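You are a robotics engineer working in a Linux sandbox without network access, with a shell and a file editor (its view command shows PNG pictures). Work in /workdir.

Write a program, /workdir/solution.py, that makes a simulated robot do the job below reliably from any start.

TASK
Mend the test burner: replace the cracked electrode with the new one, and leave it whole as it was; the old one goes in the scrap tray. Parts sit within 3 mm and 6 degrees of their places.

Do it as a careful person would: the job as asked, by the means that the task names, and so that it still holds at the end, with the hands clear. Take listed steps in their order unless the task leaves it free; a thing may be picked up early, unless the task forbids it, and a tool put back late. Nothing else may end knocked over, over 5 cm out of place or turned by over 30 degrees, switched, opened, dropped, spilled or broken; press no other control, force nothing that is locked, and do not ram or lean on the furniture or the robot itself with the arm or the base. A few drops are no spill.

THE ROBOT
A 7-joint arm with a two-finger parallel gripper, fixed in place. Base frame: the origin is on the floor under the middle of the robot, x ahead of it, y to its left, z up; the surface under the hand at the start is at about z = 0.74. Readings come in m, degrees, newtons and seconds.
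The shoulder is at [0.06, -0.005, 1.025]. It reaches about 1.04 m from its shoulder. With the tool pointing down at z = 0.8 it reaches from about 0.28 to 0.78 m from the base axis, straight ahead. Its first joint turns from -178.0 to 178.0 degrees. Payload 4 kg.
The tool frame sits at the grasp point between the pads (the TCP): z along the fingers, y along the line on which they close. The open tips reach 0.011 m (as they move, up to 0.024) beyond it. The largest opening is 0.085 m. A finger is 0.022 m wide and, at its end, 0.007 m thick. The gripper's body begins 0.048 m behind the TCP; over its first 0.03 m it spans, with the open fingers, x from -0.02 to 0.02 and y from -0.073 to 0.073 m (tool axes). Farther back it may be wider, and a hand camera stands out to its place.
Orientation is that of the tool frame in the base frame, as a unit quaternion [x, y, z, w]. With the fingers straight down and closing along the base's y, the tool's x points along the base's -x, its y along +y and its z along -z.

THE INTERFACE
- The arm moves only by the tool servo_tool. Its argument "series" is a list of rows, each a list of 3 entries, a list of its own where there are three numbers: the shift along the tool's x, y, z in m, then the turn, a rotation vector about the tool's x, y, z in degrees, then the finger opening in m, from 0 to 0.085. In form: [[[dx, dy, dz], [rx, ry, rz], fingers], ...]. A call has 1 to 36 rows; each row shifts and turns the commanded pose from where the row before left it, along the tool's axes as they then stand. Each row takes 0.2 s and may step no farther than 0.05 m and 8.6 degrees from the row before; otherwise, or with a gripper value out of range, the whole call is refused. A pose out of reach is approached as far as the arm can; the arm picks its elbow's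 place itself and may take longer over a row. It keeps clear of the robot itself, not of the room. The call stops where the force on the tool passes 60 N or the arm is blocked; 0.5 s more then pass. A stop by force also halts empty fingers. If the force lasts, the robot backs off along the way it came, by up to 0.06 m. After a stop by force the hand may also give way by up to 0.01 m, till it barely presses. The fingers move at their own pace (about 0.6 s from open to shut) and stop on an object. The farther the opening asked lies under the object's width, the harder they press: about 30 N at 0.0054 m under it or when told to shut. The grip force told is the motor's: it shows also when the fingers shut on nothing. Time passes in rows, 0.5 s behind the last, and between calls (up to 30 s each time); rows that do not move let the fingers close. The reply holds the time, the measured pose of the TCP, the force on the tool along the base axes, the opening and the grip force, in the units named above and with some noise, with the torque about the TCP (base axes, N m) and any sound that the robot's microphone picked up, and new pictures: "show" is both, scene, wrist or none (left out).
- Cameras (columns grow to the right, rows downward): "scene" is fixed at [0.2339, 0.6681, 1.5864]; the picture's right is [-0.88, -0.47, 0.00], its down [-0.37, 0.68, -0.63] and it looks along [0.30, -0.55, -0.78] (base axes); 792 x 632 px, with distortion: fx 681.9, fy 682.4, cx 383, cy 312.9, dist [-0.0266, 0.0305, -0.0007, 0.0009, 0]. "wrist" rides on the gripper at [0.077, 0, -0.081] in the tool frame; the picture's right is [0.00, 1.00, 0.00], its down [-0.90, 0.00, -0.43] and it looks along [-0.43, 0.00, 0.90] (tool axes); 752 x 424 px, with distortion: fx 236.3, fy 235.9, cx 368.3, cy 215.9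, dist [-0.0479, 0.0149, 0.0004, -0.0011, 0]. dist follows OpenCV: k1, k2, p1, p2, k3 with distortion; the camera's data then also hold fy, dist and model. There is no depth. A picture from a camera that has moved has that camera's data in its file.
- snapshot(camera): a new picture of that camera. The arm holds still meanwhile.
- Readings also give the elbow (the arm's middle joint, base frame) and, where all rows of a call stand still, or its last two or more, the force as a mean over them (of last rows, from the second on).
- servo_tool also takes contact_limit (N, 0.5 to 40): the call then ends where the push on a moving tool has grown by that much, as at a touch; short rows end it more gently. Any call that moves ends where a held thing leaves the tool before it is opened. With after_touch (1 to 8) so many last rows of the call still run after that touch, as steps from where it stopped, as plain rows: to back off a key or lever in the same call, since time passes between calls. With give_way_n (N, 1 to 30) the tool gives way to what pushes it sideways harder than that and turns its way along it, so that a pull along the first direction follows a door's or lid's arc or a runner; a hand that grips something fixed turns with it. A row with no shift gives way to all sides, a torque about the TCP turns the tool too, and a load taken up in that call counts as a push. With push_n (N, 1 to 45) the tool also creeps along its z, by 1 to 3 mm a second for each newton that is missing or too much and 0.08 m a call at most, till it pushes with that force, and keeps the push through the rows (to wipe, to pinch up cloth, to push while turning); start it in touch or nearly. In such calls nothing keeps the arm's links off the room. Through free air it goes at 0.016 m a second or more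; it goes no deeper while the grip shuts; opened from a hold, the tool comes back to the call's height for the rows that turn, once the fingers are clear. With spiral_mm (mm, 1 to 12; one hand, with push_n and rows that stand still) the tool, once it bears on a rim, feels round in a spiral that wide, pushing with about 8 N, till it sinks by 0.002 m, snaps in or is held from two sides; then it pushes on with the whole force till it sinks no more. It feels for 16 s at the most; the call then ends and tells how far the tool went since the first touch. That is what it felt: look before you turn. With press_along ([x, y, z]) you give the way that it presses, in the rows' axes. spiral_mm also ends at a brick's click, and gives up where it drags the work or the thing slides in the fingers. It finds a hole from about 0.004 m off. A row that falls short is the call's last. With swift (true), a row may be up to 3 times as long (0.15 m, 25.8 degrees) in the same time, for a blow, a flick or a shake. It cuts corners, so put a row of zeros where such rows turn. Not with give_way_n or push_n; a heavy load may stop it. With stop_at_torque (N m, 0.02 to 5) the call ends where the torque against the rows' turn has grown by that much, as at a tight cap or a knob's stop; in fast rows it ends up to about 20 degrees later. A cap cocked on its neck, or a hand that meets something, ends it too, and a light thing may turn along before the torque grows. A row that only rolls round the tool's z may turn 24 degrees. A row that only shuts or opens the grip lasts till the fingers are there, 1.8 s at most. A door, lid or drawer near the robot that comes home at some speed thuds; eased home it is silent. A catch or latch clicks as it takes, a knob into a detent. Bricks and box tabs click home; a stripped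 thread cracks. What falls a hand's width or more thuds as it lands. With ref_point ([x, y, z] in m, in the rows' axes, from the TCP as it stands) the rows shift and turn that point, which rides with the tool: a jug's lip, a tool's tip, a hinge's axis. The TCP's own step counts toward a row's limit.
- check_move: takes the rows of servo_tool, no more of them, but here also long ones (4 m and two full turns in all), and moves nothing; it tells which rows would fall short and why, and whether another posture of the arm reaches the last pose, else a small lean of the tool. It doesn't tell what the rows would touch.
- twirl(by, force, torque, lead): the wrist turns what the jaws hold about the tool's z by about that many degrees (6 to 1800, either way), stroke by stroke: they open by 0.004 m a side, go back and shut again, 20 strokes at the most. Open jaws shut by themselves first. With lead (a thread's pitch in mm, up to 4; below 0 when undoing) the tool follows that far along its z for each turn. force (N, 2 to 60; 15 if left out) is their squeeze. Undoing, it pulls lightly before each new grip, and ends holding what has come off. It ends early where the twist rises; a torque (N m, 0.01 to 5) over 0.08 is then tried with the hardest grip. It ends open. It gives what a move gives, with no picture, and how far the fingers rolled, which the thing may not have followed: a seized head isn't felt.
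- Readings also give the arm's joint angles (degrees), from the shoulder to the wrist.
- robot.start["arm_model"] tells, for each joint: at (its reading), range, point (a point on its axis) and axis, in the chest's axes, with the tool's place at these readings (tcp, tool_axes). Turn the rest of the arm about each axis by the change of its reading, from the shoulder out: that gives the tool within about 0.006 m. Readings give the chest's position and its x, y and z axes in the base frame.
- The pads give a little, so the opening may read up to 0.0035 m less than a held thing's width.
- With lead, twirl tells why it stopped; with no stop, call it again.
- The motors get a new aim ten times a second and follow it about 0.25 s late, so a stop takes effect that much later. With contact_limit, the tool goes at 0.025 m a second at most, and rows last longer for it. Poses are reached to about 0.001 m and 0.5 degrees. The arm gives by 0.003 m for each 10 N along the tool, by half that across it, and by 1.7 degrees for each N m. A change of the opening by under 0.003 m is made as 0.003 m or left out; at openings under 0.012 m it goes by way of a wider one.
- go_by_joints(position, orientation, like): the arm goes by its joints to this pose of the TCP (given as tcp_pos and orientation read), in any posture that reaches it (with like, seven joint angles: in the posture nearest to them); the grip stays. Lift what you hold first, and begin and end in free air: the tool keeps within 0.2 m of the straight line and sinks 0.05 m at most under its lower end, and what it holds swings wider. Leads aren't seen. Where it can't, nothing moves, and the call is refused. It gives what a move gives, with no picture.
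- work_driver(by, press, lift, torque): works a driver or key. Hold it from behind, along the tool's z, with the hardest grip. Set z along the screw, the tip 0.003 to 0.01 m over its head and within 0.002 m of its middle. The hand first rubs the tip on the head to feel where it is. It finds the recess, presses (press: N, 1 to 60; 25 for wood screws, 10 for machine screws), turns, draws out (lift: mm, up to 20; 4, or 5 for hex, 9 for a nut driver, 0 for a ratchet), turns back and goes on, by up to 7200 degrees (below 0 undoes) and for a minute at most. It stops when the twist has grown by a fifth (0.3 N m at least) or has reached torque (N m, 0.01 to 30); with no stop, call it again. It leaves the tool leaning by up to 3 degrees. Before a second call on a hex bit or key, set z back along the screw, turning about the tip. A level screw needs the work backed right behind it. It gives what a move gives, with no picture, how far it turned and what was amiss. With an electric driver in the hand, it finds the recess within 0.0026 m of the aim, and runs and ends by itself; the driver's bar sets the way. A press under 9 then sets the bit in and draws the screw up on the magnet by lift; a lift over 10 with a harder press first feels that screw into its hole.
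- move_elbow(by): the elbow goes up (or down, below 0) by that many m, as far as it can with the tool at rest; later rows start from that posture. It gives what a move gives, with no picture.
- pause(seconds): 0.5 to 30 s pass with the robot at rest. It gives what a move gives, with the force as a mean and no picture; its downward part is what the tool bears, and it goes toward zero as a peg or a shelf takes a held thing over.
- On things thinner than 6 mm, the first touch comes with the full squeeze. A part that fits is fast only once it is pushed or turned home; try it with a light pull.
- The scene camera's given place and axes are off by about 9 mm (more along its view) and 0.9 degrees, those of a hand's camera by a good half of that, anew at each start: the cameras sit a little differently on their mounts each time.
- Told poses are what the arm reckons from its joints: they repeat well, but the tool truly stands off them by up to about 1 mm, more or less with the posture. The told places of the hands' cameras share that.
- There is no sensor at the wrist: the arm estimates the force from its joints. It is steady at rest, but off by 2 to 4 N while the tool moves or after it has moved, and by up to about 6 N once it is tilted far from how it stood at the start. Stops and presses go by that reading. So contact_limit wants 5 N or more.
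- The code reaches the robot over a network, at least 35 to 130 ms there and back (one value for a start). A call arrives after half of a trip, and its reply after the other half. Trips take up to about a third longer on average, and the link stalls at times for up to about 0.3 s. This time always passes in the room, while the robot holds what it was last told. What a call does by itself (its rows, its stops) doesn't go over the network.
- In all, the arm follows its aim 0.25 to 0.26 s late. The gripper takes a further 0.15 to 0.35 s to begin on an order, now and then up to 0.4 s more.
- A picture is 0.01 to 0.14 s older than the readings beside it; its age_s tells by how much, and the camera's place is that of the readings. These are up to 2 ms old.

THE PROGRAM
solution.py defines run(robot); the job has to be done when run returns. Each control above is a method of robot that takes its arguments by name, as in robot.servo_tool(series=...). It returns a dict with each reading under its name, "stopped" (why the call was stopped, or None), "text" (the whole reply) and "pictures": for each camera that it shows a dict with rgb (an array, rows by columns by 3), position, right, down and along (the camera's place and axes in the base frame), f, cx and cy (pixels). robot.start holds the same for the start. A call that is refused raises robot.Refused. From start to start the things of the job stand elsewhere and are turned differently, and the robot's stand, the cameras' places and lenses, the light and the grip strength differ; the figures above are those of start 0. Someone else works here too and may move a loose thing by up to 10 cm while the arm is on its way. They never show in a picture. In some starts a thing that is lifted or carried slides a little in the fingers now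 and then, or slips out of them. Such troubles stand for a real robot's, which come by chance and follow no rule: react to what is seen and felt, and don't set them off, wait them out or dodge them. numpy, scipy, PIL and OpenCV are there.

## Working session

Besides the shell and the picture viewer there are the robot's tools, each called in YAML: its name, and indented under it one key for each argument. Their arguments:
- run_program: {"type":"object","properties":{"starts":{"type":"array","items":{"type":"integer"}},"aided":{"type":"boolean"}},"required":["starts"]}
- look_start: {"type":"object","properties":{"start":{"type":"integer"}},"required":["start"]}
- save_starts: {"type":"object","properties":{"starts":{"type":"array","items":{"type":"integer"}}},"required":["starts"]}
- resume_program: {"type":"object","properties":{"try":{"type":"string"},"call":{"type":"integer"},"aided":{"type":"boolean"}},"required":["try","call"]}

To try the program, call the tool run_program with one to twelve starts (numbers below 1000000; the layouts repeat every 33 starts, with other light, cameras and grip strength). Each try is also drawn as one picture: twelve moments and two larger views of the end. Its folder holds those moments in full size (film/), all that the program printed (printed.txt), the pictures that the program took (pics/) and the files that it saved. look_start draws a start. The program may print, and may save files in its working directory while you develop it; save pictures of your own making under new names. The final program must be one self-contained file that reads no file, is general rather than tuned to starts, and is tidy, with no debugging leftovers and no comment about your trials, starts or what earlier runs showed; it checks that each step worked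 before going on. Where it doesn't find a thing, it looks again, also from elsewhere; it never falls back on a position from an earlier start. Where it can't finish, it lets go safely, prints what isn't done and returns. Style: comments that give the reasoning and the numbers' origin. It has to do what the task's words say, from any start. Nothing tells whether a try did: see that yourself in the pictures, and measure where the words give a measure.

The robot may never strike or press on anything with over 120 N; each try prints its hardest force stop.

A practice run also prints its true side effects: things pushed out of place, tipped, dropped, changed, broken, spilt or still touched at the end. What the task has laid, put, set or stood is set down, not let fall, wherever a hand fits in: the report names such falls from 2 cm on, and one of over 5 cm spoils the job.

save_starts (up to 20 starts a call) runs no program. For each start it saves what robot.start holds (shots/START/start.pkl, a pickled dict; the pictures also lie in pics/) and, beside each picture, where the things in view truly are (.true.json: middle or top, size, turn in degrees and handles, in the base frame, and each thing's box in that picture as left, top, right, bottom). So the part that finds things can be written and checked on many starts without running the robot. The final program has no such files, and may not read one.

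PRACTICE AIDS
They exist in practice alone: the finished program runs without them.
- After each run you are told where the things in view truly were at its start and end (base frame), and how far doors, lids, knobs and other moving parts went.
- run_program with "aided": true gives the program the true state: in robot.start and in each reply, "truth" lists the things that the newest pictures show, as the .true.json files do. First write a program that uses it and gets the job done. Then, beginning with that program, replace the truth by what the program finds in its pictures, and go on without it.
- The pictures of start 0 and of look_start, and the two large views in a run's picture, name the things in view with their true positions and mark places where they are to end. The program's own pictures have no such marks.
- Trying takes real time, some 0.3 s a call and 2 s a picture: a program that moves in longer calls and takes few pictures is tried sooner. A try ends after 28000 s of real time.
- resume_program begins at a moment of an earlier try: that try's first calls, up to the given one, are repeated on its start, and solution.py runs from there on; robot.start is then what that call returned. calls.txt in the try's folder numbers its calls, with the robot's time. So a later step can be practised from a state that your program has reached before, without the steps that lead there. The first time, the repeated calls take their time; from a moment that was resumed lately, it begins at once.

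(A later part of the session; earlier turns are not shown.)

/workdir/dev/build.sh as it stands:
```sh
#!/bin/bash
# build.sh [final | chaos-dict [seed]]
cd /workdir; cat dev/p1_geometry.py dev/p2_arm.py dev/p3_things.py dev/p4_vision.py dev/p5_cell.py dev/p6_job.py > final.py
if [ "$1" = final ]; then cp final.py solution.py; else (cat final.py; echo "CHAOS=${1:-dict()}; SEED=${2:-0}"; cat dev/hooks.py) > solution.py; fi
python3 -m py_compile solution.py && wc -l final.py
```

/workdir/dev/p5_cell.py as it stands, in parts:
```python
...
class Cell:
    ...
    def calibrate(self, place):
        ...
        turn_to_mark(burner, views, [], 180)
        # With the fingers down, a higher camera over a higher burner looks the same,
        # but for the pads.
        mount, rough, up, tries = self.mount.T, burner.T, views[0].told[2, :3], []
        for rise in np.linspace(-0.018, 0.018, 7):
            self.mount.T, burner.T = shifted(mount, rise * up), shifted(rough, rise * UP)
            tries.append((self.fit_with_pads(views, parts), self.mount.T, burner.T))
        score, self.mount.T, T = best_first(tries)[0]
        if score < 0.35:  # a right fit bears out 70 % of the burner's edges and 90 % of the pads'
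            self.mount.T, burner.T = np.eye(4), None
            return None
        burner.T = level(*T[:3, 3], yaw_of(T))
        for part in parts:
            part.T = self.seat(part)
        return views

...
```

```bash
cd /workdir; cat dev/p6_job.py
```

```text
# ----------------------------------------------------------------------------
# The job
# ----------------------------------------------------------------------------
FINGER_ROOM = 0.014  # how much wider than a part the fingers open
LEANING_ROOM = 0.12  # a hand that leans by 60 degrees passes over the parts from this far on
TOUCH = 10  # N; the force reading is off by up to 4 N in motion and 6 N when tilted


def grasps(part):
    """Tool poses in the part's frame, each with a cost for being less than the best."""
    yaws, leans = np.arange(0, 360, part.sides), np.arange(-180, 180, 5)
    turns = np.array([pose(part.waist, tool_axes(yaw, lean)) for yaw in yaws for lean in leans])
    # At yaw 0 the camera is on the side of the crown's notch, which it needs to see.
    blind = 3 * ramp(np.abs(wrapped(np.repeat(yaws, len(leans)))), 50, 125) * bool(part.mark)
    poses, costs = [], []
    for aside, share in itertools.product((0, 4, -4, 7.5, -7.5, 9, -9), (1, 0.7, 0.45, 0.25)):
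        poses.append(turns @ pose((aside * MM, 0, share * part.depth - tip_reach(part.width))))
        costs.append(blind + abs(aside) / 4 + 3 * (1 - share))
    return np.concatenate(poses), np.concatenate(costs)


def way_up(tool):
    """The steepest way up that runs along the pads."""
    return unit(UP - tool[2, 1] * tool[:3, 1])


class Job(Cell):
    def __init__(self, robot):
        super().__init__(robot)
        self.order = [self.new, self.crown, self.cap, self.support]
        self.lay = np.eye(3)  # the axes of the part in work, as it lay before it was picked
        self.surveyed = self.scrapped = False

    # -- what is to be done ---------------------------------------------------
    def is_seated(self, part):
        """Within 2.3 mm and 4.5 degrees: more than the seats' play, less than the task allows."""
        if part.T is None or part is self.held:
            return False
        off = inverse(self.seat(part)) @ part.T
        yaw = wrapped(yaw_of(off), part.period) if part.period else 0
        place = apply(off, part.middle) - part.middle
        return (np.hypot(*place[:2]) < 2.3 * MM and -4 * MM < place[2] < 2 * MM
                and tilt_of(off) < 4.5 and abs(yaw) < 4.5)

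    def is_parked(self, part):
        return (tilt_of(part.T) < 8 and self.is_on_bench(part)
                and part.clearance(self.others(part)) > 8 * MM)

    def is_in_tray(self, part):
        return np.all(np.abs(apply(inverse(self.tray.T), part.centre())) < (0.046, 0.066, 0.035))

    def next_step(self):
        """The part to move and its goals, in the order of the leaflet's steps.

        A crown that has fallen goes by way of the bench, where its notch shows.
        """
        self.scrapped = self.scrapped or self.is_in_tray(self.old)
        missing = list(itertools.dropwhile(self.is_seated, self.order))
        for part in missing[::-1]:
            if (part is not missing[0] or part.mark) and not self.is_parked(part):
                return part, self.on_bench
        if not self.scrapped:
            return self.old, self.in_tray
        return (missing[0], self.on_seat) if missing else (None, None)

    def work(self):
        """Do step after step; after a setback, look afresh and go on from what is found."""
        set_back = False
        for _ in range(30):  # the job takes 8 steps if nothing goes amiss
            try:
                if set_back:
                    self.free_hand()
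                    set_back = False
                if not self.surveyed:
                    self.survey()
                    self.surveyed = True
                for thing in self.things:
                    if thing.doubted:
                        self.locate(thing)
                part, goals = self.next_step()
                if part is None:
                    return
                self.transfer(part, goals)
            except Lost:
                raise
            except Setback as reason:
                print(f"Trying again: {reason}.")
                set_back = True
        raise Setback("too many steps went amiss")

    def left_undone(self):
        if not self.surveyed:
            return ["the whole job, as no part has been touched"]
        undone = [] if self.scrapped else ["the cracked electrode is not in the scrap tray"]
        return undone + [f"the {part.name} is not on the burner"
                         for part in self.order if not self.is_seated(part)]

    # -- goals: lists of a cost and a pose of the part --------------------------
    def on_seat(self, part):
        """Of the turns that fit, the one that it had is preferred."""
        seat = self.seat(part)
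        if part is self.crown:
            # The notch goes to where the electrode stands within its play.
            x, y, _ = apply(inverse(seat), self.new.centre())
            seat = seat @ level(0, 0, 0, np.degrees(np.arctan2(-y, -x)))
        return [(0.0 if yaw == 0 or part is self.new else 1.0, seat @ level(0, 0, 0, yaw))
                for yaw in range(0, 360, part.period or 15)]

    def in_tray(self, part):
        """Standing or lying, as it is."""
        floor = self.tray.solids[0].high[2]
        rests = [part.resting(turn("z", yaw) @ self.lay) for yaw in range(0, 360, 20)]
        return [(np.hypot(x, y) / 0.04, shifted(rest, apply(self.tray.T, (x, y, floor))))
                for x, y in itertools.product((0, -0.022, 0.022), (0, -0.04, 0.04))
                for rest in rests]

    def bare_place(self, part, wanted=0.03):
        """Bare mat near by, well within reach, with the wanted room round the part for the hand.

        What can roll is parked away from the bench's edge; the support, which cannot, nearer it.
        """
        places = grid(self.burner.T[:3, 3], 0.35, 0.01)
        room = self.not_bare.query(places[:, :2])[0]
        for other in self.others(part):
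            room = np.minimum(room, cKDTree(apply(other.T, other.wireframe)[:, :2])
                              .query(places[:, :2])[0] - 0.02 * (other is self.new))
        room -= max(np.hypot(*part.wireframe[:, :2].T).max(), 0.035)
        far = np.hypot(*(places - self.arm.shoulder)[:, :2].T)
        inland = np.minimum(self.from_edge(places), 0.2)
        worth = (np.minimum(room, wanted) - 0.1 * np.hypot(*(places - part.centre())[:, :2].T)
                 - np.maximum(np.abs(far - 0.5) - 0.15, 0)
                 + inland * (-0.05 if part is self.support else 0.2))
        worth[(room < 0.012) | (self.from_edge(places) < 0.07)] = -np.inf
        if worth.max() == -np.inf:
            raise Setback("no bare place on the bench")
        return places[worth.argmax()]

    def on_bench(self, part):
        place = self.bare_place(part)
        return [(0.0, level(*place, yaw_of(part.T) + yaw)) for yaw in range(0, 360, 15)]

    def laid_handy(self, part):
        """As it lies, but with room round it, and turned so that the hand can best stand it up."""
        place, now, goals = self.bare_place(part, LEANING_ROOM), part.T, []
        standing = [(0.0, level(*place, yaw)) for yaw in range(0, 360, 15)]
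        for axes in turned(360, 30):
            part.T = shifted(part.resting(axes @ self.lay), place)
            goals.append((min(self.plan(part, standing)[0], 20), part.T))
        part.T = now
        return goals

    def turned_over(self, part):
        """Half way to upright, as the hand can turn it no farther.

        The support then lies on its side.  The others lean so far that they tip
        onto their foot: the cap's middle passes over its rim's edge at 85 degrees.
        """
        place, spins = self.bare_place(part, LEANING_ROOM), turned(360, part.sides)
        return [((tilt - 60) / 3, shifted(part.resting(axes @ spin), place))
                for tilt in ([88] if part is self.support else [80, 75, 70, 60])
                for axes in turned(360, 30, tilt) for spin in spins]

    # -- planning -------------------------------------------------------------
    def posture_cost(self, tools):
        """Best are fingers that point down, close on the level and are well within reach.

        The pose 40 mm higher has to be within reach too.
        """
        raised = tools.copy()
        raised[..., 2, 3] += 0.04
        strain = np.maximum(self.arm.strain(tools), self.arm.strain(raised))
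        lean = np.degrees(np.arccos(np.clip(-tools[..., 2, 2], -1, 1)))
        roll = np.degrees(np.arcsin(np.clip(np.abs(tools[..., 2, 1]), 0, 1)))
        cost = 2 * ramp(strain, 0.6, 1) ** 2 + lean / 30 + roll / 5
        return np.where((strain < 1) & (lean < 75) & (roll < 25), cost, np.inf)

    def way_out(self, tool, part):
        """The hand comes and goes from above; between the support's arms, along its fingers."""
        return -tool[:3, 2] if part is self.support else way_up(tool)

    def crowding_cost(self, hand, tool, part):
        """Under 1 mm of clearance will not do; from 4 mm on more is of no use."""
        least = 4 * MM
        for rise in (0, 0.03):
            hand.T = shifted(tool, rise * self.way_out(tool, part))
            least = hand.clearance(self.others(part), self.bench, least, MM)
            if least <= MM:
                return np.inf
        return 0.35 * (4 - least / MM) ** 2

    def best_goal(self, part, hand, grasp, goals, start):
        """The cost and the pose of the best goal for this grasp.

        Once the part is held, the fingers may as well be the first to touch down.
        """
        tools = np.array([T for _, T in goals]) @ grasp
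        turning = 1 - tools[:, :3, 1] @ start[:3, 1]
        costs = np.array([cost for cost, _ in goals]) + self.posture_cost(tools) + 0.3 * turning
        best = (np.inf, None)
        for k in np.argsort(costs):
            if costs[k] >= best[0]:
                break
            tool = shifted(tools[k], 1.5 * MM * UP) if self.held else tools[k]
            total = costs[k] + self.crowding_cost(hand, tool, part)
            if total < best[0]:
                best = (total, goals[k][1])
        return best

    def swept_hand(self, part):
        """All that the fingers pass through in gripping the part, but for the last 2 mm."""
        return make_hand(None, part.width + 0.004, FINGER_ROOM - 0.004, whole=True)

    def plan(self, part, goals):
        """The cost and the pose, in the part's frame, of the best grasp for one of the goals."""
        hand = self.swept_hand(part)
        poses, costs = grasps(part)
        costs = costs + self.posture_cost(part.T @ poses)
        poses, costs = poses[costs < np.inf], costs[costs < np.inf]
        bounds = costs + np.min([cost + self.posture_cost(T @ poses) for cost, T in goals], axis=0)
        best = (np.inf, None)
        for k in np.argsort(bounds):
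            if bounds[k] >= best[0] - 0.3:
                break
            tool = part.T @ poses[k]
            total = costs[k] + self.crowding_cost(hand, tool, part)
            hand.T = tool
            if total + bounds[k] - costs[k] < best[0] and hand.clearance([part], most=MM) >= MM:
                total += self.best_goal(part, hand, poses[k], goals, tool)[0]
                if total < best[0]:
                    best = (total, poses[k])
        return best

    # -- picking and placing --------------------------------------------------
    def transfer(self, part, goals):
        """Take the part to its goal, or to where it can be gripped better."""
        part.doubted, self.lay = True, part.T[:3, :3]
        ways = [goals, self.turned_over if part.upside_down else self.on_bench, self.laid_handy]
        for goals, hold in itertools.product(ways, part.holds[::-1 if part.upside_down else 1]):
            part.width, part.waist, part.depth = hold
            _, grasp = self.plan(part, goals(part))
            if grasp is not None:
                break
        else:
            raise Setback(f"no way to grip the {part.name}")
        self.pick(part, grasp)
        self.place(part, goals)
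        if goals != self.turned_over:
            self.inspect(part)

    def confirm(self, part, within):
        """Measure a resting part afresh; it may have been moved meanwhile."""
        before, view = part.T, self.look()
        self.keep_track(view)
        spin = 6 if part.period or tilt_of(before) > 5 else 0
        score = measure(part, [view], self.others(part), ON_A_TOP[:5] + (spin,))
        if score < 0.4 or np.linalg.norm(part.centre() - apply(before, part.middle)) > within:
            raise Setback(f"the {part.name} is not where it was")

    def pick(self, part, grasp):
        arm = self.arm
        opening = part.width + FINGER_ROOM
        tool = part.T @ grasp
        tips = apply(tool, [(x, 0, tip_reach(opening)) for x in (-0.011, 0.011)])[:, 2].min()
        up = self.way_out(tool, part)
        over = (part.heights().max() - tips + 0.008) / up[2] * up
        self.travel(shifted(tool, over + 0.03 * up), opening)
        self.confirm(part, 4 * MM)
        arm.move(shifted(part.T @ grasp, over), step=0.015)
        self.confirm(part, 2.5 * MM)
        tool = part.T @ grasp
        arm.move(shifted(tool, over), step=0.005)
        if arm.move(tool, step=0.004, touch=TOUCH) and arm.tool[2, 3] > tool[2, 3] + 1.5 * MM:
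            raise Setback(f"the fingers met something on the way to the {part.name}")
        arm.grip(0.0)
        if not self.grips(part):
            raise Setback(f"the fingers did not close on the {part.name}")
        self.held, self.in_hand = part, inverse(arm.tool) @ part.T
        # The pads have centred it between them.
        self.in_hand[1, 3] -= apply(self.in_hand, part.waist)[1]
        self.watch_grip(self.look(), (1.5, 0.3, 0.3, 0.3, 0.7, 3), slides=[0])
        rise = 0.008 if self.is_on_bench(part) else part.entry + 0.005
        arm.move(shifted(arm.aim, rise * UP), step=0.004)

    def grips(self, part):
        """The pads give by up to 3.5 mm."""
        return -3.5 * MM < self.arm.gap - part.width < 2 * MM

    def watch_grip(self, view, spreads=(0.7, 0.3, 0.7, 0.5, 1.5, 2), slides=(0, 3, 6, 9)):
        """Measure how the part sits in the fingers; it may have slid down by some mm.

        An electrode is all but hidden between the pads, and is left to the touch.
        """
        part, tool = self.held, view.hand.T
        if not self.grips(part):
            raise Setback(f"the {part.name} has left the fingers")
        if part in self.electrodes:
            return
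        frame, tries = tool @ pose((0, 0, tip_reach(part.width) - part.depth)), []
        for slide in slides:
            part.T = shifted(tool @ self.in_hand, -slide * MM * way_up(tool))
            score = measure(part, [view], [], spreads, frame)
            tries.append((score - 0.1 * (slide > 0), part.T))
        part.T = best_first(tries)[0][1]
        self.in_hand = inverse(tool) @ part.T

    def place(self, part, goals):
        """Look from over the goal before going down: the tray or a neighbour may have moved."""
        arm, hand = self.arm, self.swept_hand(part)
        hover = {self.on_seat: part.entry + 0.011, self.in_tray: 0.04}.get(goals, 0.011)
        self.watch_grip(self.look())
        for _ in range(3):
            _, goal = self.best_goal(part, hand, inverse(self.in_hand), goals(part), arm.aim)
            if goal is None:
                raise Setback(f"the {part.name} cannot be set down as it is held")
            self.travel(shifted(goal @ inverse(self.in_hand), hover * UP))
            view = self.look()
            self.watch_grip(view)
            if not self.keep_track(view, self.tray if goals == self.in_tray else None):
                break
        else:
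            raise Setback(f"the place for the {part.name} is not to be trusted")
        if goals == self.on_seat:
            self.feel_in(part, self.sight_seat(view) @ goal)
        else:
            self.lower(part, goal, 0.005)
        self.release(part, goal[2, 3], goals == self.turned_over)

    def sight_seat(self, view):
        """How the burner stands off its known pose, as seen from this posture of the arm."""
        known = self.burner.T
        score = measure(self.burner, [view], self.others(self.burner) + [self.held],
                        (1.5, 1.5, 0.5, 0.1, 0.1, 0.4))
        seen, self.burner.T = self.burner.T, known
        return seen @ inverse(known) if score > 0.5 else np.eye(4)

    def lower(self, part, goal, over):
        """Lower the part from this far over the goal till it bears; returns how high that is."""
        arm, tool = self.arm, goal @ inverse(self.in_hand)
        arm.move(shifted(tool, over * UP), step=0.004)
        arm.move(shifted(tool, -0.006 * UP), step=0.0015, touch=TOUCH)
        if not self.grips(part):
            raise Setback(f"the {part.name} has left the fingers")
        return arm.tool[2, 3] - tool[2, 3]

    def feel_in(self, part, goal):
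        """Try the seat, and if the part bears on a rim, try again a little to each side.

        The wrist camera tells least along its own view, which slants along the tool's x.
        """
        arm, over = self.arm, part.entry + 0.005
        across = unit(arm.aim[:3, 1] * [1, 1, 0])
        for x, y in [(0, 0), (1, 0), (-1, 0), (0, 1), (0, -1), (2, 0), (-2, 0),
                     (1, 1), (-1, -1), (1, -1), (-1, 1), (3, 0), (-3, 0)]:
            aside = 1.1 * MM * (x * np.cross(across, UP) + y * across)
            height = self.lower(part, shifted(goal, aside), over)
            if height < part.slack:
                return
            arm.move(shifted(arm.aim, (over + 0.003 - height) * UP), step=0.004)
            self.watch_grip(self.look())
        raise Setback(f"the {part.name} did not go down into its place")

    def release(self, part, height, tipping):
        """A part that tips comes down on the fingers, which then draw back instead of up."""
        arm = self.arm
        part.T = at_height(arm.tool @ self.in_hand, height)
        for room in (0.4 * MM, 3.5 * MM, FINGER_ROOM):  # opened in one go, a pad may take it along
            arm.grip(part.width + room)
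        self.held = None
        far = max(part.heights().max() - arm.aim[2, 3], 0) + 0.045
        away = -arm.aim[:3, 2] if tipping else self.way_out(arm.aim, part)
        arm.move(shifted(arm.aim, far * away), step=0.008)

    def inspect(self, part):
        """See from two sides where the part has come to rest, and that nothing under it moved."""
        arm, views = self.arm, [self.look()]
        side = wrapped(lean_and_yaw(arm.aim[:3, :3])[1] - arm.bearing(part.centre()) - 180)
        height = arm.aim[2, 3] - self.bench
        views.append(self.look_from(part.centre(), 180 + side - 90 * np.sign(side + 1e-6), height))
        # Height shows mostly in apparent size, which tells little of a thin part.
        spreads = (3, 3, min(2, part.width / MM / 20), 2, 2, 4 if part.period else 0)
        if measure(part, views, self.others(part), spreads) < 0.45:
            raise Setback(f"the {part.name} is not where it was set down")
        if part.mark and self.is_parked(part):
            self.read_mark(part, views)
        part.doubted = False
        if self.is_seated(part):
            for under in self.order[1:self.order.index(part)]:
                if measure(under, views, self.others(under), (1, 1, 0.5, 1, 1, 0)) < 0.45:
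                    under.doubted = True
                    raise Setback(f"the {under.name} has left its place")
        self.keep_track(views[-1])

    def free_hand(self):
        """After a setback: set down what is still held, and draw the hand up."""
        arm, part = self.arm, self.held
        if part and self.grips(part):
            try:
                self.place(part, self.on_bench)
                return
            except Setback:
                if self.grips(part):
                    arm.move(shifted(arm.aim, -0.2 * UP), step=0.003, touch=TOUCH)
        if part:
            part.T = arm.tool @ self.in_hand
        self.held = None
        if arm.opening == 0:
            arm.grip(min(arm.gap + FINGER_ROOM, WIDEST))
        self.draw_up()


def run(robot):
    job = Job(robot)
    try:
        job.work()
        print("The burner is whole again with the new electrode; the old one is in the scrap tray.")
    except Setback as reason:
        print(f"Stopped, since {reason}. Not done: {'; '.join(job.left_undone())}.")
    with contextlib.suppress(Setback):
        job.free_hand()
        job.draw_up(0.24)  # a hand's length clear of the burner
```

```bash
cd /workdir; cat dev/p4_vision.py; cat dev/hooks.py; cat dev/brief.sh
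```

```text
# ----------------------------------------------------------------------------
# Pictures
# ----------------------------------------------------------------------------
BENCH_COLOUR = np.array([59.0, 119.0, 94.0])  # each picture is balanced to this


def ramp(value, start, end):
    return np.clip((value - start) / (end - start), 0, 1)


class Mount:
    """How a camera truly sits, relative to its told place."""

    def __init__(self):
        self.T = np.eye(4)


class View:
    """A picture, freed of distortion and colour cast, and the hand that is in it."""

    def __init__(self, picture, mount, hand):
        self.mount, self.hand = mount, hand
        axes = np.c_[picture["right"], picture["down"], picture["along"]]
        self.told = pose(picture["position"], Rotation.from_matrix(axes).as_matrix())
        self.focal = np.array([picture["f"], picture.get("fy", picture["f"])])
        self.middle = np.array([picture["cx"], picture["cy"]])
        self.size = picture["rgb"].shape[1::-1]
        matrix = np.vstack([np.c_[np.diag(self.focal), self.middle], UP])
        maps = cv2.initUndistortRectifyMap(matrix, np.array(picture.get("dist", [0.0] * 5)), None,
                                           matrix, self.size, cv2.CV_32FC1)
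        image = cv2.remap(picture["rgb"].astype(np.float32), *maps, cv2.INTER_CUBIC,
                          borderMode=cv2.BORDER_REPLICATE)
        image = np.maximum(cv2.GaussianBlur(image, (0, 0), 0.6), 0)
        r, g, b = image.transpose(2, 0, 1)
        mat = (g - r > 0.2 * (g + r) + 5) & (g > b)
        if mat.sum() > 1000:
            image *= np.float32(BENCH_COLOUR / np.median(image[mat], axis=0))
        self.image = image
        self.colours = self._colours()

    def _colours(self):
        """How far each pixel belongs to each colour, from 0 to 1.

        The hues keep their ratios in shade (the mat's green is 0.33); light and
        dark overlap, since a gloss on black is as bright as white in shade.
        Ceramic is as pale as steel, and so comes with its brightness and warmth.
        """
        r, g, b = self.image.transpose(2, 0, 1)
        green = (g - r) / (g + r + 10)
        bench = ramp(green, 0.13, 0.23) * ramp(g - b, -3, 3)
        red = ramp(green, -0.18, -0.3)
        warmth = (r - b) / (r + b + 10) * (1 - red)
        brass = ramp(warmth, 0.22, 0.36)
        other = (1 - bench) * (1 - red)
        grey = other * (1 - brass)
        pale = grey * ramp(g, 65, 105)
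        return {"bench": bench, "red": red, "other": other,
                "brass": brass, "brown": ramp(warmth, 0.1, 0.22),
                "pale": pale, "dark": grey * ramp(g, 140, 95),
                "ceramic": np.dstack([pale, g, 2.5 * (r - b)])}

    @property
    def camera(self):
        return self.told @ self.mount.T

    @property
    def eye(self):
        return self.camera[:3, 3]

    def project(self, points):
        local = apply(inverse(self.camera), points)
        spots = self.focal * local[..., :2] / np.maximum(local[..., 2:], 1e-4) + self.middle
        return np.clip(spots, -3e4, 3e4)

    def shows(self, points, margin=6):
        spots = self.project(points)
        return np.all((spots > margin) & (spots < np.array(self.size) - margin), axis=-1)

    def sample(self, layer, points):
        """The layer's values at the points; 0 outside the picture."""
        spots = self.project(points).astype(np.float32).reshape(-1, 2)
        values = np.zeros((len(spots),) + layer.shape[2:], np.float32)
        for k in range(0, len(spots), 30000):  # remap takes no longer rows
            values[k:k + 30000] = cv2.remap(layer, spots[None, k:k + 30000], None,
                                            cv2.INTER_LINEAR)[0]
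        return values.reshape(points.shape[:-1] + layer.shape[2:])

    def uncovered(self, bodies, above=-np.inf):
        """1 where neither the hand shows nor a solid that rises above this height."""
        covered = np.zeros(self.size[::-1], np.uint8)
        for body in bodies + [self.hand]:
            for solid in body.solids:
                corners = apply(body.T, solid.outline())
                if corners[:, 2].max() > above:
                    self._paint(covered, corners)
        return np.float32(cv2.dilate(covered, np.ones((3, 3), np.uint8)) == 0)

    def _paint(self, canvas, corners, near=0.02):
        depth = apply(inverse(self.camera), corners)[:, 2] - near
        front = depth > 0
        if front.any():
            share = (depth[front, None] / (depth[front, None] - depth[~front]))[..., None]
            cuts = corners[front, None] * (1 - share) + corners[~front] * share
            spots = self.project(np.vstack([corners[front], cuts.reshape(-1, 3)]))
            cv2.fillConvexPoly(canvas, cv2.convexHull(np.int32(spots + 0.5)), 1)


# ----------------------------------------------------------------------------
# Finding a thing roughly, by the colours on both sides of its silhouette
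# ----------------------------------------------------------------------------
def grid(middle, radius, step):
    """Level places round middle."""
    line = np.arange(-np.floor(radius / step), np.floor(radius / step) + 1) * step
    x, y = (v.ravel() for v in np.meshgrid(line, line))
    return np.c_[x, y, 0 * x][np.hypot(x, y) <= radius] + middle


def cue_layers(thing, views, others, above=-np.inf):
    layers = []
    for view in views:
        free = view.uncovered(others, above)
        layers += [(view, solids, np.dstack([free, view.colours[colour]]))
                   for colour, solids in thing.cues]
    return layers


def likeness(thing, T, layers, shifts=np.zeros((1, 3))):
    """For each shift of the pose T: up to 1 where the pictures show the thing.

    What is covered counts for nothing, but half of the rim has to be seen.
    """
    total, seen, count = np.zeros(len(shifts)), np.zeros(len(shifts)), 0
    for view, solids, layer in layers:
        if view.shows(apply(T, thing.wireframe[::7])).any():
            points, _, inward = Body(solids, T).rim(view.eye, 1.5 * thing.grain, thing.grain)
            inner, outer = (view.sample(layer, points + side * inward + shifts[:, None])
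                            for side in (1, -1))
            free, step = inner[..., 0] * outer[..., 0], inner - outer
            shading = ramp(np.linalg.norm(step[..., 2:], axis=-1), 8, 24)
            total += (free * (step[..., 1] + inner[..., 1] * outer[..., 1] * shading)).sum(1)
            seen += free.sum(1)
            count += len(points)
    return total / np.maximum(seen, max(count / 2, 1))


def sift(T, layers, shifts):
    """Those shifts of the pose T at which the thing's core has its colour.

    A few views may disagree, as something unknown may stand in their way.
    """
    ayes, noes = np.zeros((2, len(shifts)), int)
    for view, solids, layer in layers:
        core = apply(T, [point for solid in solids for point in solid.core()])
        free, colour = view.sample(layer, core + shifts[:, None]).transpose(2, 0, 1)[:2]
        seen, coloured = free.mean(1) > 0.3, (colour * free).sum(1) > 0.3 * free.sum(1)
        ayes, noes = ayes + (seen & coloured), noes + (seen & ~coloured)
        keep = noes <= len(layers) // 4
        shifts, ayes, noes = shifts[keep], ayes[keep], noes[keep]
    return shifts[ayes > 2 * noes]


def candidates(thing, layers, places, rests):
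    """Poses of the thing with their likeness, the best first.

    The silhouette is drawn once for each tile of places, since it hardly
    changes within a quarter of the way to the camera.
    """
    found = []
    tile = 0.5 * min(view.eye[2] - places[:, 2].mean() for view, _, _ in layers)
    for rest in rests:
        here = sift(rest, layers, places)
        cells = np.floor((here[:, :2] - here[:, :2].min(0, initial=9)) / tile) @ [1000, 1]
        for cell in np.unique(cells):
            some = here[cells == cell]
            middle = some.mean(0)
            scores = likeness(thing, shifted(rest, middle), layers, some - middle)
            found.append((scores.max(), shifted(rest, some[scores.argmax()])))
    return best_first(found)


def best_first(entries):
    return sorted(entries, key=lambda entry: -entry[0])


def climb(thing, layers, T):
    """Tilt, turn and shift the pose T in ever finer steps while its likeness grows."""
    cube = np.array(list(itertools.product(range(-2, 3), repeat=3))) * thing.grain
    for step, shifts in ((20, cube), (10, cube / 2), (4, cube / 3)):
        best = -1
        for _ in range(5):
            pivot, tries = pose(apply(T, thing.middle)), []
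            for by in np.vstack([np.eye(3), -np.eye(3), 0 * UP]):
                other = pivot @ twist(np.r_[0, 0, 0, np.radians(step) * by]) @ inverse(pivot) @ T
                scores = likeness(thing, other, layers, shifts)
                tries.append((scores.max(), shifted(other, shifts[scores.argmax()])))
            if best_first(tries)[0][0] <= best:
                break
            best, T = best_first(tries)[0]
    return best, T


# ----------------------------------------------------------------------------
# Measuring a pose finely, by laying the model's edges on the picture's
# ----------------------------------------------------------------------------
class Trace:
    """A body's edge points, each with the picture's edge nearest to it."""

    def __init__(self, view, body, others, reach):
        self.view, self.body = view, body
        pixel = np.linalg.norm(body.T[:3, 3] - view.eye) / view.focal[0]
        if getattr(body, "rim_only", False):
            points, directions, _ = body.rim(view.eye, 2.5 * pixel, 0.4 * pixel)
        else:
            points, directions = body.edges(view.eye, 2.5 * pixel)
        seen = view.shows(points)
        for other in others + [body]:
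            if other.solids:
                seen &= ~other.hides(points, view.eye, 0.15 * MM if other is body else -1.5 * pixel)
        points, directions = points[seen], directions[seen]
        spots = view.project(points)
        along = unit(view.project(points + 1e-4 * directions) - spots)
        self.points = apply(inverse(body.T), points)
        self.normals = along[:, ::-1] * [1, -1]
        self.spots, self.weights = spots, np.zeros(len(spots))
        if len(spots):
            offsets, strengths = self._nearest_edges(spots, along, reach)
            self.spots = spots + offsets[:, None] * self.normals
            self.weights = ramp(strengths, 4, 16)  # the grain makes up to 4 grey levels a pixel

    def _nearest_edges(self, spots, along, reach):
        offsets = np.arange(-reach - 1, reach + 1.01, 0.5)
        lines = spots[:, None] + offsets[:, None] * self.normals[:, None]
        profile = np.mean([cv2.remap(self.view.image, np.float32(lines + k * along[:, None]), None,
                                     cv2.INTER_CUBIC) for k in (-1.2, 0, 1.2)], axis=0)
        slope = np.linalg.norm(profile[:, 2:] - profile[:, :-2], axis=2)
        before, at, after = slope[:, :-2], slope[:, 1:-1], slope[:, 2:]
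        offsets = offsets[2:-2]
        peaks = (at > before) & (at >= after)
        worth = peaks * at * np.exp(-0.5 * (offsets / (0.6 * reach)) ** 2)
        best = np.arange(len(spots)), worth.argmax(1)
        a, b, c = before[best], at[best], after[best]
        finer = np.clip(0.25 * (a - c) / np.minimum(a - 2 * b + c, -1e-6), -0.25, 0.25)
        return offsets[best[1]] + finer, b * peaks[best]

    def misses(self):
        """How far, in pixels, each picture edge lies from the model's."""
        spots = self.view.project(apply(self.body.T, self.points))
        return ((self.spots - spots) * self.normals).sum(1)

    def slopes(self, frame):
        """The edges' motion in pixels for a twist of the body in this frame."""
        camera, points = self.view.camera, apply(self.body.T, self.points)
        local = apply(inverse(camera), points)
        sideways = self.normals * self.view.focal / local[:, 2:]
        inward = -(sideways * local[:, :2]).sum(1) / local[:, 2]
        pull = np.c_[sideways, inward] @ camera[:3, :3].T @ frame[:3, :3]
        return np.c_[pull, np.cross(apply(inverse(frame), points), pull)]


class Freedom:
    """How far a body or a mount may be from where it is believed to be.

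    The spreads are in mm along, then in degrees about, the axes of frame.
    """

    def __init__(self, owner, spreads, frame=np.eye(4)):
        self.owner, self.frame, self.start = owner, frame, owner.T
        self.spreads = np.r_[np.multiply(spreads[:3], MM), np.radians(spreads[3:])]
        self.moved = np.zeros(6)

    def slopes(self, trace):
        if self.owner is trace.body:
            return trace.slopes(self.frame @ twist(self.moved))
        if self.owner is trace.view.mount:
            return -trace.slopes(trace.view.camera)
        return np.zeros((len(trace.points), 6))

    def move(self, by):
        self.moved = untwist(twist(self.moved) @ twist(by))
        if isinstance(self.owner, Mount):
            self.owner.T = self.start @ twist(self.moved)
        else:
            self.owner.T = self.frame @ twist(self.moved) @ inverse(self.frame) @ self.start


def adjust(traces, freedoms, slack):
    """Least squares over the freedoms; misses beyond slack pixels count little."""
    spreads = np.concatenate([freedom.spreads for freedom in freedoms])
    for _ in range(3):
        misses = np.concatenate([trace.misses() for trace in traces])
        weights = np.concatenate([trace.weights for trace in traces]) / (1 + (misses / slack) ** 2)
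        slopes = spreads * np.block([[freedom.slopes(trace) for freedom in freedoms]
                                     for trace in traces])
        moved = np.concatenate([freedom.moved for freedom in freedoms]) / np.maximum(spreads, 1e-9)
        change = np.linalg.solve(slopes.T @ (weights[:, None] * slopes) + np.eye(len(spreads)),
                                 slopes.T @ (weights * misses) - moved * (spreads > 0))
        for freedom, by in zip(freedoms, (change * spreads).reshape(-1, 6)):
            freedom.move(by)


def agreement(traces):
    """The share of the model's edges in sight that the pictures have too."""
    hits = np.concatenate([(np.abs(t.misses()) < 0.9) & (t.weights > 0.15) for t in traces])
    return hits.sum() / max(len(hits), 20)


def measure(thing, views, others, spreads, frame=None, reaches=(4, 3, 2, 2)):
    """Correct the thing's pose from the views and return the agreement."""
    freedom = Freedom(thing, spreads, pose(thing.centre()) if frame is None else frame)
    for reach in reaches:
        traces = [Trace(view, thing, others + [view.hand], reach) for view in views]
        adjust(traces, [freedom], reach / 3)
    return agreement(traces)


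def turn_to_mark(thing, views, others, step):
    """Turn the thing about its axis, by a multiple of step, to where its mark shows, if it does."""
    colour, points = thing.mark
    poses = [thing.T @ level(0, 0, 0, yaw) for yaw in np.arange(0, 360, step)]
    spots = np.array([apply(T, np.multiply(points, MM)) for T in poses])
    shown = np.max([view.sample(view.colours[colour] * view.uncovered(others), spots).mean(1)
                    for view in views], axis=0)
    plain = shown.max() - np.median(shown) > 0.2
    if plain:
        thing.T = poses[shown.argmax()]
    return plain


# ======================= development hooks (not in the final file) =======================
import pickle, time, traceback, functools
_LOG=open('log.txt','w'); _REC=[]; _S=dict(job=None,truth={},npic=0,depth=0,t0=time.process_time())
np.set_printoptions(precision=2,suppress=True,linewidth=200)
def _say(*a):
    j=_S['job']; t=j.arm.reply['time'] if j and hasattr(j,'arm') else 0
    print(f"{t:6.1f} c{_S.get('calls',0):<3} p{len(_REC)-1:<3}",' '*_S['depth'],*a,file=_LOG,flush=True)
def _fmt(T):
    j=_S['job']
    if T is None: return 'None'
    B=j.burner.T if j.burner.T is not None else np.eye(4)
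    L=inverse(B)@T
    return f"uvz={L[:3,3]*1000} yaw={yaw_of(L):.1f} tilt={tilt_of(L):.1f}"
_NAMES={'cap':'enamel cap'}
def _err(th):
    t=_S['truth'].get(_NAMES.get(th.name,th.name))
    if t is None or th.T is None: return ''
    return f" ERR={(th.centre()-t['centre'])*1000} true yaw={t['yaw']} tilt={t['tilt']}"
def _wrap(owner,name,before=None,after=None):
    f=owner[name] if isinstance(owner,dict) else getattr(owner,name)
    @functools.wraps(f)
    def g(*a,**k):
        if before: before(*a,**k)
        _S['depth']+=1
        try: r=f(*a,**k)
        except Setback as e:
            if not getattr(e,'said',0): e.said=1; _say('SETBACK',name,e)
            raise
        finally: _S['depth']-=1
        if after: after(r,*a,**k)
        return r
    if isinstance(owner,dict): owner[name]=g
    else: setattr(owner,name,g)
def _onread(r,arm,reply):
    _S['calls']=_S.get('calls',-1)+1
    for t in reply.get('truth',[]):
        if 'centre' in t: _S['truth'][t['name']]=t
    if reply.get('stopped') and 'as much as' not in reply['stopped']: _say('stopped:',reply['stopped'][:90],reply['force'])
    for l in reply['text'].split('\n'):
        if l.split(':')[0] not in ('time','tcp_pos','orientation','force','ft_torque','finger_gap','finger_force','joint angles','elbow','chest position','chest axes','truth',"joints allow a turn about the tool's z of",'mean force','stopped') and l.strip() and not l.startswith('stopped in'): _say('TEXT',l[:150])
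def _onlook(v,job):
    r=dict(job.arm.reply); p=dict(r['pictures']['wrist']); p['rgb']=cv2.imencode('.png',p['rgb'])[1]; r['pictures']={'wrist':p}
    r.update(hand=v.hand.T,mount=job.mount.T,poses={t.name:t.T for t in job.things},held=job.held and job.held.name,in_hand=job.in_hand,call=_S['calls'],bench=job.bench)
    _REC.append(r); v.index=len(_REC)-1
def _onmeasure(r,thing,views,others,spreads,frame=None,reaches=None):
    if reaches and reaches[0]==7: return
    if reaches and r<0.5: return
    d=''
    if _S['job'].held is thing: _S.setdefault('ws',[]).append(r); return
    _say('measure',thing.name,[getattr(v,'index',None) for v in views],f"{r:.2f}",_fmt(thing.T),f"moved={(thing.centre()-_S['c0'])*1000}",d,_err(thing))
_wrap(Arm,'_read',after=_onread); _wrap(Cell,'look',after=_onlook)
_wrap(globals(),'measure',before=lambda th,*a,**k:_S.update(c0=th.centre()),after=_onmeasure)
_wrap(globals(),'turn_to_mark',after=lambda r,th,*a:_say('mark',th.name,f"{r:.2f}",_fmt(th.T)))
_wrap(Cell,'calibrate',after=lambda r,j,p:_say('calibrate',bool(r),untwist(j.mount.T)[:3]*1000,np.degrees(untwist(j.mount.T)[3:]),None if j.burner.T is None else (j.burner.T[:3,3]*1000,round(yaw_of(j.burner.T),2))))
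_wrap(Cell,'choose',after=lambda r,j,th,*a:_say('choose',th.name,r,_fmt(th.T),_err(th)))
_wrap(Cell,'locate',before=lambda j,th:_say('LOCATE',th.name))
_wrap(Cell,'keep_track',after=lambda r,j,v,*a:r and (_say('MOVED seen'),print('moved seen',len(_REC)-1)))
_wrap(Cell,'travel')
_wrap(Cell,'reset_posture',before=lambda j,*a:(_say('RESET',j.arm.reply['joint angles']),_S['calls'] and print('reset posture')),after=lambda r,j,*a:_say('RESET done',j.arm.reply['joint angles']))
import os
_CH=dict(p=CHAOS,rng=None,armed=False)
_travel=Cell.travel; _move=Arm.move
def _ctravel(self,goal,opening=None):
    if _CH['rng'] is None: _CH['rng']=np.random.default_rng(int(abs(self.robot.start['joint angles'][0]*1e3+self.robot.start.get('pictures',{}).get('wrist',{}).get('f',0)*1e3))+SEED)
    _CH['armed']=bool(self.held) and _CH['rng'].random()<_CH['p'].get(self.held.name,_CH['p'].get('*',0)) and _CH.get('n',0)<_CH['p'].get('max',99) and _CH.get(self.held.name,0)<_CH['p'].get('each',99)
    return _travel(self,goal,opening)
_mv=_move
def _move(self,*goals,**k):
    r=_mv(self,*goals,**k)
    if goals:
        m=np.linalg.norm(goals[-1][:3,3]-self.tool[:3,3])*1000
        if m>1.6 and not r: _say('MISS %.1f'%m,k,self.reply['force'])
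        if r and not self.reply['stopped']: _say('MISS untold touch %.1f'%m)
    return r
def _cmove(self,*goals,**k):
    if _CH['armed']:
        _CH['armed']=False; _CH['n']=_CH.get('n',0)+1
        w=self.way(goals,k['step']); xy=np.array([T[:2,3] for T in w]); d=np.linalg.norm(xy-xy[0],axis=1)
        want=_CH['rng'].uniform(0.05,0.95)*d.max(); n=int(np.argmax(d>=want))
        j=_S['job']
        if _CH['p'].get('edge'):
            w=self.way(goals,0.004); L=np.array([apply(inverse(j.burner.T)@T@j.in_hand,j.held.middle)[:2] for T in w]); e=np.max(np.abs(L)-(0.065,0.069),axis=1)
            want=_CH['rng'].uniform(*_CH['p']['edge']); n=int(np.argmin(np.abs(e-want)))
            if abs(e[n]-want)>0.005 or n<1: _CH['n']-=1; return _move(self,*goals,**k)
            w=w[:n+1][::-4][::-1]; w=[None]+w; n=len(w)-1
        _CH[j.held.name]=_CH.get(j.held.name,0)+1; _move(self,*w[1:n+1],step=1.0); _say('CHAOS drop',j.held.name,_fmt(self.tool@j.in_hand)); print('chaos',j.held.name)
        _move(self,opening=min(j.held.width+0.02,0.085),rest=5); _move(self,opening=0.0,rest=1) if False else None
        self.gap=j.held.width+0.02
        raise Setback('chaos drop')
    return _move(self,*goals,**k)
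Cell.travel=_ctravel; Arm.move=_cmove
_wrap(Job,'transfer',before=lambda j,p,g:_say('=== TRANSFER',p.name,g.__name__,f"cpu={time.process_time()-_S['t0']:.0f}"))
def _onplan(r,j,p,g):
    r=r[1]
    if r is None: _say('plan None'); return
    T=p.T@r; l,y=lean_and_yaw(T[:3,:3]); w=apply(inverse(r),p.waist)*1000
    _say('plan',f"w={p.width*1000:.0f} rel yaw={(y-j.arm.bearing(T[:3,3]))%360:.0f} lean={np.degrees(np.linalg.norm(l)):.0f} aside={-w[0]:.1f} depth={tip_reach(p.width)*1000-w[2]:.1f} strain={j.arm.strain(T):.2f}")
_wrap(Job,'plan',after=lambda *a:_S.get('quiet') or _onplan(*a))
_wrap(Job,'laid_handy',before=lambda *a:_S.update(quiet=1),after=lambda r,*a:(_S.update(quiet=0),_say('plan handy',np.round([c for c,_ in r],1))))
_wrap(Job,'lower',after=lambda r,j,p,goal,*a:_say('lowered to',_fmt(goal),f'height={r*1000:.1f}','force',j.arm.reply['force']))
def _onwatch(r,j,v,*a,**k):
    th=j.held; H=j.in_hand; _say('grip',th.name,[v.index],' '.join(f'{s:.2f}' for s in _S.pop('ws',[])),_fmt(th.T),f"inhand waist={apply(H,th.waist)*1000} gap={v.gap}",_err(th))
_wrap(Job,'watch_grip',after=_onwatch)
for _n in ('pick','place','inspect','confirm','free_hand','work'): _wrap(Job,_n,before=lambda j,*a,_n=_n:_n!='confirm' and _say(_n))
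_run=run; _init=Job.__init__
def _newinit(self,robot): _S['job']=self; _init(self,robot)
Job.__init__=_newinit
def run(robot):
    try: _run(robot)
    except Exception: print(traceback.format_exc()[-300:]); _say(traceback.format_exc())
    _say('END',f"cpu={time.process_time()-_S['t0']:.0f}")
    pickle.dump(_REC,open('log.pkl','wb'))
#!/bin/bash
# brief.sh RUNGLOB : the story after each drop
for f in /workdir/runs/$1/log.txt; do echo "## $f"; grep -h "CHAOS\|choose\|SETB\|MOVED\|TEXT\|TRANS\|plan" $f | awk '/CHAOS|SETB|MOVED/{n=7} n>0{print; n--}' | grep -v "chaos drop\|plan None" | sed 's/  */ /g; s/ yaw=[-0-9.]*//g; s/c[0-9]* p/p/; s/cpu=[0-9]*//; s/^ *[0-9.]* //' | cut -c1-140; done
```

```bash
cd /workdir; python3 - <<'E'
p='dev/p5_cell.py'; s=open(p).read()
a="        if score < 0.35:  # a right fit bears out 70 % of the burner's edges and 90 % of the pads'\n"
b="        if score < 0.45:  # a right fit bears out 75 % of the burner's edges and 90 % of the pads'\n"
assert a in s
open(p,'w').write(s.replace(a,b))
E
dev/build.sh
```

```text
1811 final.py
```

run_program:
  starts: [175,80,22,57]
  aided: true

```text
start 175: the program ran to its end; ended at 520 s after 238 calls; force stops 0; side effects: none; picture: runs/049_start175/film.png
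truly, at the start (base frame, m): new electrode middle [0.769, 0.376, 0.759], turned -62.0 degrees; flame crown middle [0.439, 0.439, 0.789], turned -135.0 degrees; enamel cap middle [0.438, 0.438, 0.807], turned -45.0 degrees; pan support middle [0.438, 0.438, 0.801], turned -45.0 degrees; cracked electrode middle [0.416, 0.416, 0.792], turned -45.0 degrees; scrap tray top [0.262, 0.686, 0.746], turned -45.0 degrees
truly, at the end (base frame, m): new electrode middle [0.417, 0.417, 0.792], turned -94.0 degrees; flame crown middle [0.439, 0.439, 0.789], turned -136.0 degrees; enamel cap middle [0.439, 0.439, 0.807], turned -45.0 degrees; pan support middle [0.438, 0.439, 0.801], turned -45.0 degrees; cracked electrode middle [0.26, 0.686, 0.765], turned -45.0 degrees; scrap tray top [0.262, 0.686, 0.746], turned -45.0 degrees; electrode board middle [0.615, 0.332, 0.749], turned -45.0 degrees; leaflet middle [0.595, 0.685, 0.873], turned -38.0 degrees; scrap tray middle [0.262, 0.686, 0.757], turned -45.0 degrees
Trying again: the new electrode is not where it was.
Trying again: the arm was stopped: stopped in row 13: the held thing left the tool; the commanded pose is now the measured one.
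The burner is whole again with the new electrode; the old one is in the scrap tray.

start 80: the program ran to its end; ended at 500 s after 218 calls; force stops 0; side effects: none; picture: runs/049_start80/film.png
truly, at the start (base frame, m): new electrode middle [0.597, 0.132, 0.759], turned -71.0 degrees; flame crown middle [0.52, 0.2, 0.789], turned 180.0 degrees; enamel cap middle [0.52, 0.2, 0.807], turned -90.0 degrees; pan support middle [0.52, 0.2, 0.801], turned -90.0 degrees; cracked electrode middle [0.489, 0.2, 0.792], turned -90.0 degrees; scrap tray top [0.57, 0.5, 0.746], turned -90.0 degrees; electrode board middle [0.57, 0.0, 0.749], turned -90.0 degrees; leaflet middle [0.804, 0.151, 0.873], turned -102.0 degrees
truly, at the end (base frame, m): new electrode middle [0.489, 0.199, 0.792], turned -70.0 degrees; flame crown middle [0.52, 0.2, 0.789], turned 179.0 degrees; enamel cap middle [0.52, 0.2, 0.807], turned -90.0 degrees; pan support middle [0.52, 0.2, 0.801], turned -90.0 degrees; cracked electrode middle [0.57, 0.499, 0.765], turned -130.0 degrees; scrap tray top [0.57, 0.5, 0.746], turned -90.0 degrees; electrode board middle [0.57, 0.0, 0.749], turned -90.0 degrees; leaflet middle [0.804, 0.151, 0.873], turned -102.0 degrees; scrap tray middle [0.57, 0.5, 0.757], turned -90.0 degrees
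Trying again: the arm was stopped: stopped in row 7: the held thing left the tool; the commanded pose is now the measured one.
The burner is whole again with the new electrode; the old one is in the scrap tray.

start 22: the program ran to its end; ended at 456 s after 207 calls; force stops 0; side effects: none; picture: runs/049_start22/film.png
truly, at the start (base frame, m): new electrode middle [0.405, -0.109, 0.759], turned -58.0 degrees; flame crown middle [0.52, 0.0, 0.789], turned 180.0 degrees; enamel cap middle [0.52, 0.0, 0.807], turned -90.0 degrees; pan support middle [0.52, 0.0, 0.801], turned -90.0 degrees; cracked electrode middle [0.489, 0.0, 0.792], turned -90.0 degrees; scrap tray top [0.57, 0.3, 0.746], turned -90.0 degrees; electrode board middle [0.57, -0.2, 0.749], turned -90.0 degrees
truly, at the end (base frame, m): new electrode middle [0.488, 0.0, 0.792], turned -53.0 degrees; flame crown middle [0.52, 0.0, 0.789], turned 178.0 degrees; enamel cap middle [0.52, 0.0, 0.807], turned -90.0 degrees; pan support middle [0.52, -0.001, 0.801], turned -90.0 degrees; cracked electrode middle [0.57, 0.299, 0.765], turned -90.0 degrees; scrap tray top [0.57, 0.3, 0.746], turned -90.0 degrees; leaflet middle [0.757, 0.088, 0.873], turned -89.0 degrees; electrode board middle [0.57, -0.2, 0.749], turned -90.0 degrees; scrap tray middle [0.57, 0.3, 0.757], turned -90.0 degrees
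moved seen 44
Trying again: the flame crown is not where it was.
The burner is whole again with the new electrode; the old one is in the scrap tray.

start 57: the program ran to its end; ended at 521 s after 226 calls; force stops 0; side effects: none; picture: runs/049_start57/film.png
truly, at the start (base frame, m): new electrode middle [0.45, 0.503, 0.759], turned -72.0 degrees; flame crown middle [0.297, 0.509, 0.789], turned -135.0 degrees; enamel cap middle [0.297, 0.509, 0.807], turned -45.0 degrees; pan support middle [0.297, 0.509, 0.801], turned -45.0 degrees; cracked electrode middle [0.275, 0.487, 0.792], turned -45.0 degrees; scrap tray top [0.12, 0.757, 0.746], turned -45.0 degrees; electrode board middle [0.474, 0.403, 0.749], turned -45.0 degrees
truly, at the end (base frame, m): new electrode middle [0.275, 0.488, 0.792], turned -70.0 degrees; flame crown middle [0.297, 0.509, 0.789], turned -137.0 degrees; enamel cap middle [0.297, 0.509, 0.807], turned -47.0 degrees; pan support middle [0.297, 0.509, 0.801], turned -45.0 degrees; cracked electrode middle [0.121, 0.758, 0.765], turned -85.0 degrees; scrap tray top [0.12, 0.757, 0.746], turned -45.0 degrees; leaflet middle [0.493, 0.675, 0.873], turned -53.0 degrees; electrode board middle [0.474, 0.403, 0.749], turned -45.0 degrees; scrap tray middle [0.12, 0.757, 0.757], turned -45.0 degrees
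moved seen 45
Trying again: the flame crown is not where it was.
Trying again: the arm was stopped: stopped in row 1: the held thing left the tool; the commanded pose is now the measured one.
The burner is whole again with the new electrode; the old one is in the scrap tray.
```

```bash
cd /workdir; for s in 175 80 22 57; do echo "## $s"; grep -h "RESET\|TEXT\|SETB\|calibrate\|MISS\|stopped\|END" runs/049_start$s/log.txt | cut -c1-220; done
```

```text
## 175
   0.0 c0   p-1     RESET [128.0, -49.0, 76.1, 92.9, 47.8, 98.5, 130.7]
   9.9 c3   p-1     RESET done [41.2, 10.6, -7.0, 88.4, 1.4, 81.2, -1.2]
  39.1 c16  p4     calibrate True [ 0.54  3.61 -8.38] [-0.33  0.1   0.04] (array([437.89, 438.54, 739.93]), np.float64(44.95))
 264.1 c104 p35       MISS 2.1 {'step': 0.015, 'opening': None} [-0.1, -1.2, -1.2]
 272.2 c107 p36       MISS 5.7 {'step': 0.0015, 'touch': 10} [-1.6, -2.1, 8.3]
 290.6 c115 p38       MISS 1.7 {'step': 0.04, 'opening': np.float64(0.0221)} [-0.6, 0.3, -0.6]
 292.1 c116 p39       SETBACK confirm the new electrode is not where it was
 422.4 c184 p61       stopped: stopped in row 13: the held thing left the tool; the commanded pose is now the measured on [0.8, 1.1, -0.4]
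 422.4 c184 p61       SETBACK travel the arm was stopped: stopped in row 13: the held thing left the tool; the commanded pose is now the measured one
 461.9 c206 p68       MISS 6.8 {'step': 0.0015, 'touch': 10} [-1.2, -1.3, 8.6]
 520.1 c238 p77   END cpu=95
## 80
   0.0 c0   p-1     RESET [126.9, -44.5, 83.4, 95.2, 44.2, 90.9, 134.9]
  10.6 c3   p-1     RESET done [17.4, 10.3, -6.4, 88.9, 1.4, 80.7, -1.4]
  40.8 c16  p4     calibrate True [-0.01 -3.09 -3.82] [-0.26  0.22 -0.16] (array([518.22, 199.82, 739.97]), np.float64(0.36))
 226.3 c82  p27       MISS 5.9 {'step': 0.0015, 'touch': 10} [-1.6, -3.2, 8.3]
 272.4 c103 p34       MISS 5.6 {'step': 0.0015, 'touch': 10} [-1.0, -1.4, 8.2]
 430.1 c188 p61       stopped: stopped in row 7: the held thing left the tool; the commanded pose is now the measured one [0.1, -1.1, 0.4]
 430.1 c188 p61       SETBACK travel the arm was stopped: stopped in row 7: the held thing left the tool; the commanded pose is now the measured one
 500.1 c218 p70   END cpu=111
## 22
   0.0 c0   p-1     RESET [-43.8, 14.9, 2.3, 87.8, -0.8, 77.2, -133.7]
   9.8 c3   p-1     RESET done [-6.3, 9.4, -8.5, 90.0, 1.7, 80.8, -1.2]
  38.9 c16  p4     calibrate True [-5.8   1.62 -1.22] [-0.17  0.06  0.35] (array([519.88,   0.39, 740.38]), np.float64(0.19))
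 258.1 c103 p34       MISS 6.5 {'step': 0.0015, 'touch': 10} [-3.1, -0.5, 11.2]
 315.5 c134 p44       SETBACK confirm the flame crown is not where it was
 455.5 c207 p67   END cpu=93
## 57
   0.0 c0   p-1     RESET [-3.2, 17.3, -35.8, 90.4, 10.3, 75.7, 146.1]
  11.3 c3   p-1     RESET done [59.5, 8.9, -4.1, 90.6, 0.6, 80.4, 0.0]
  42.2 c16  p4     calibrate True [ 3.74  1.38 -0.53] [ 0.02 -0.62  0.14] (array([297.42, 509.16, 739.52]), np.float64(45.0))
  70.8 c19  p5      MISS 1.7 {'step': 0.04, 'opening': None} [-0.6, -0.5, -2.8]
 268.8 c102 p34       MISS 5.5 {'step': 0.0015, 'touch': 10} [-0.5, 0.4, 5.2]
 335.8 c135 p45       SETBACK confirm the flame crown is not where it was
 381.6 c155 p52       MISS 5.6 {'step': 0.0015, 'touch': 10} [-2.6, -1.5, 7.7]
 413.6 c173 p57       stopped: stopped in row 1: the held thing left the tool; the commanded pose is now the measured one [-0.2, 0.8, -1.9]
 413.6 c173 p57       SETBACK look the arm was stopped: stopped in row 1: the held thing left the tool; the commanded pose is now the measured one
 521.1 c226 p73   MISS 1.7 {'step': 0.01} [0.3, 0.7, -2.0]
 521.1 c226 p73   END cpu=100
```

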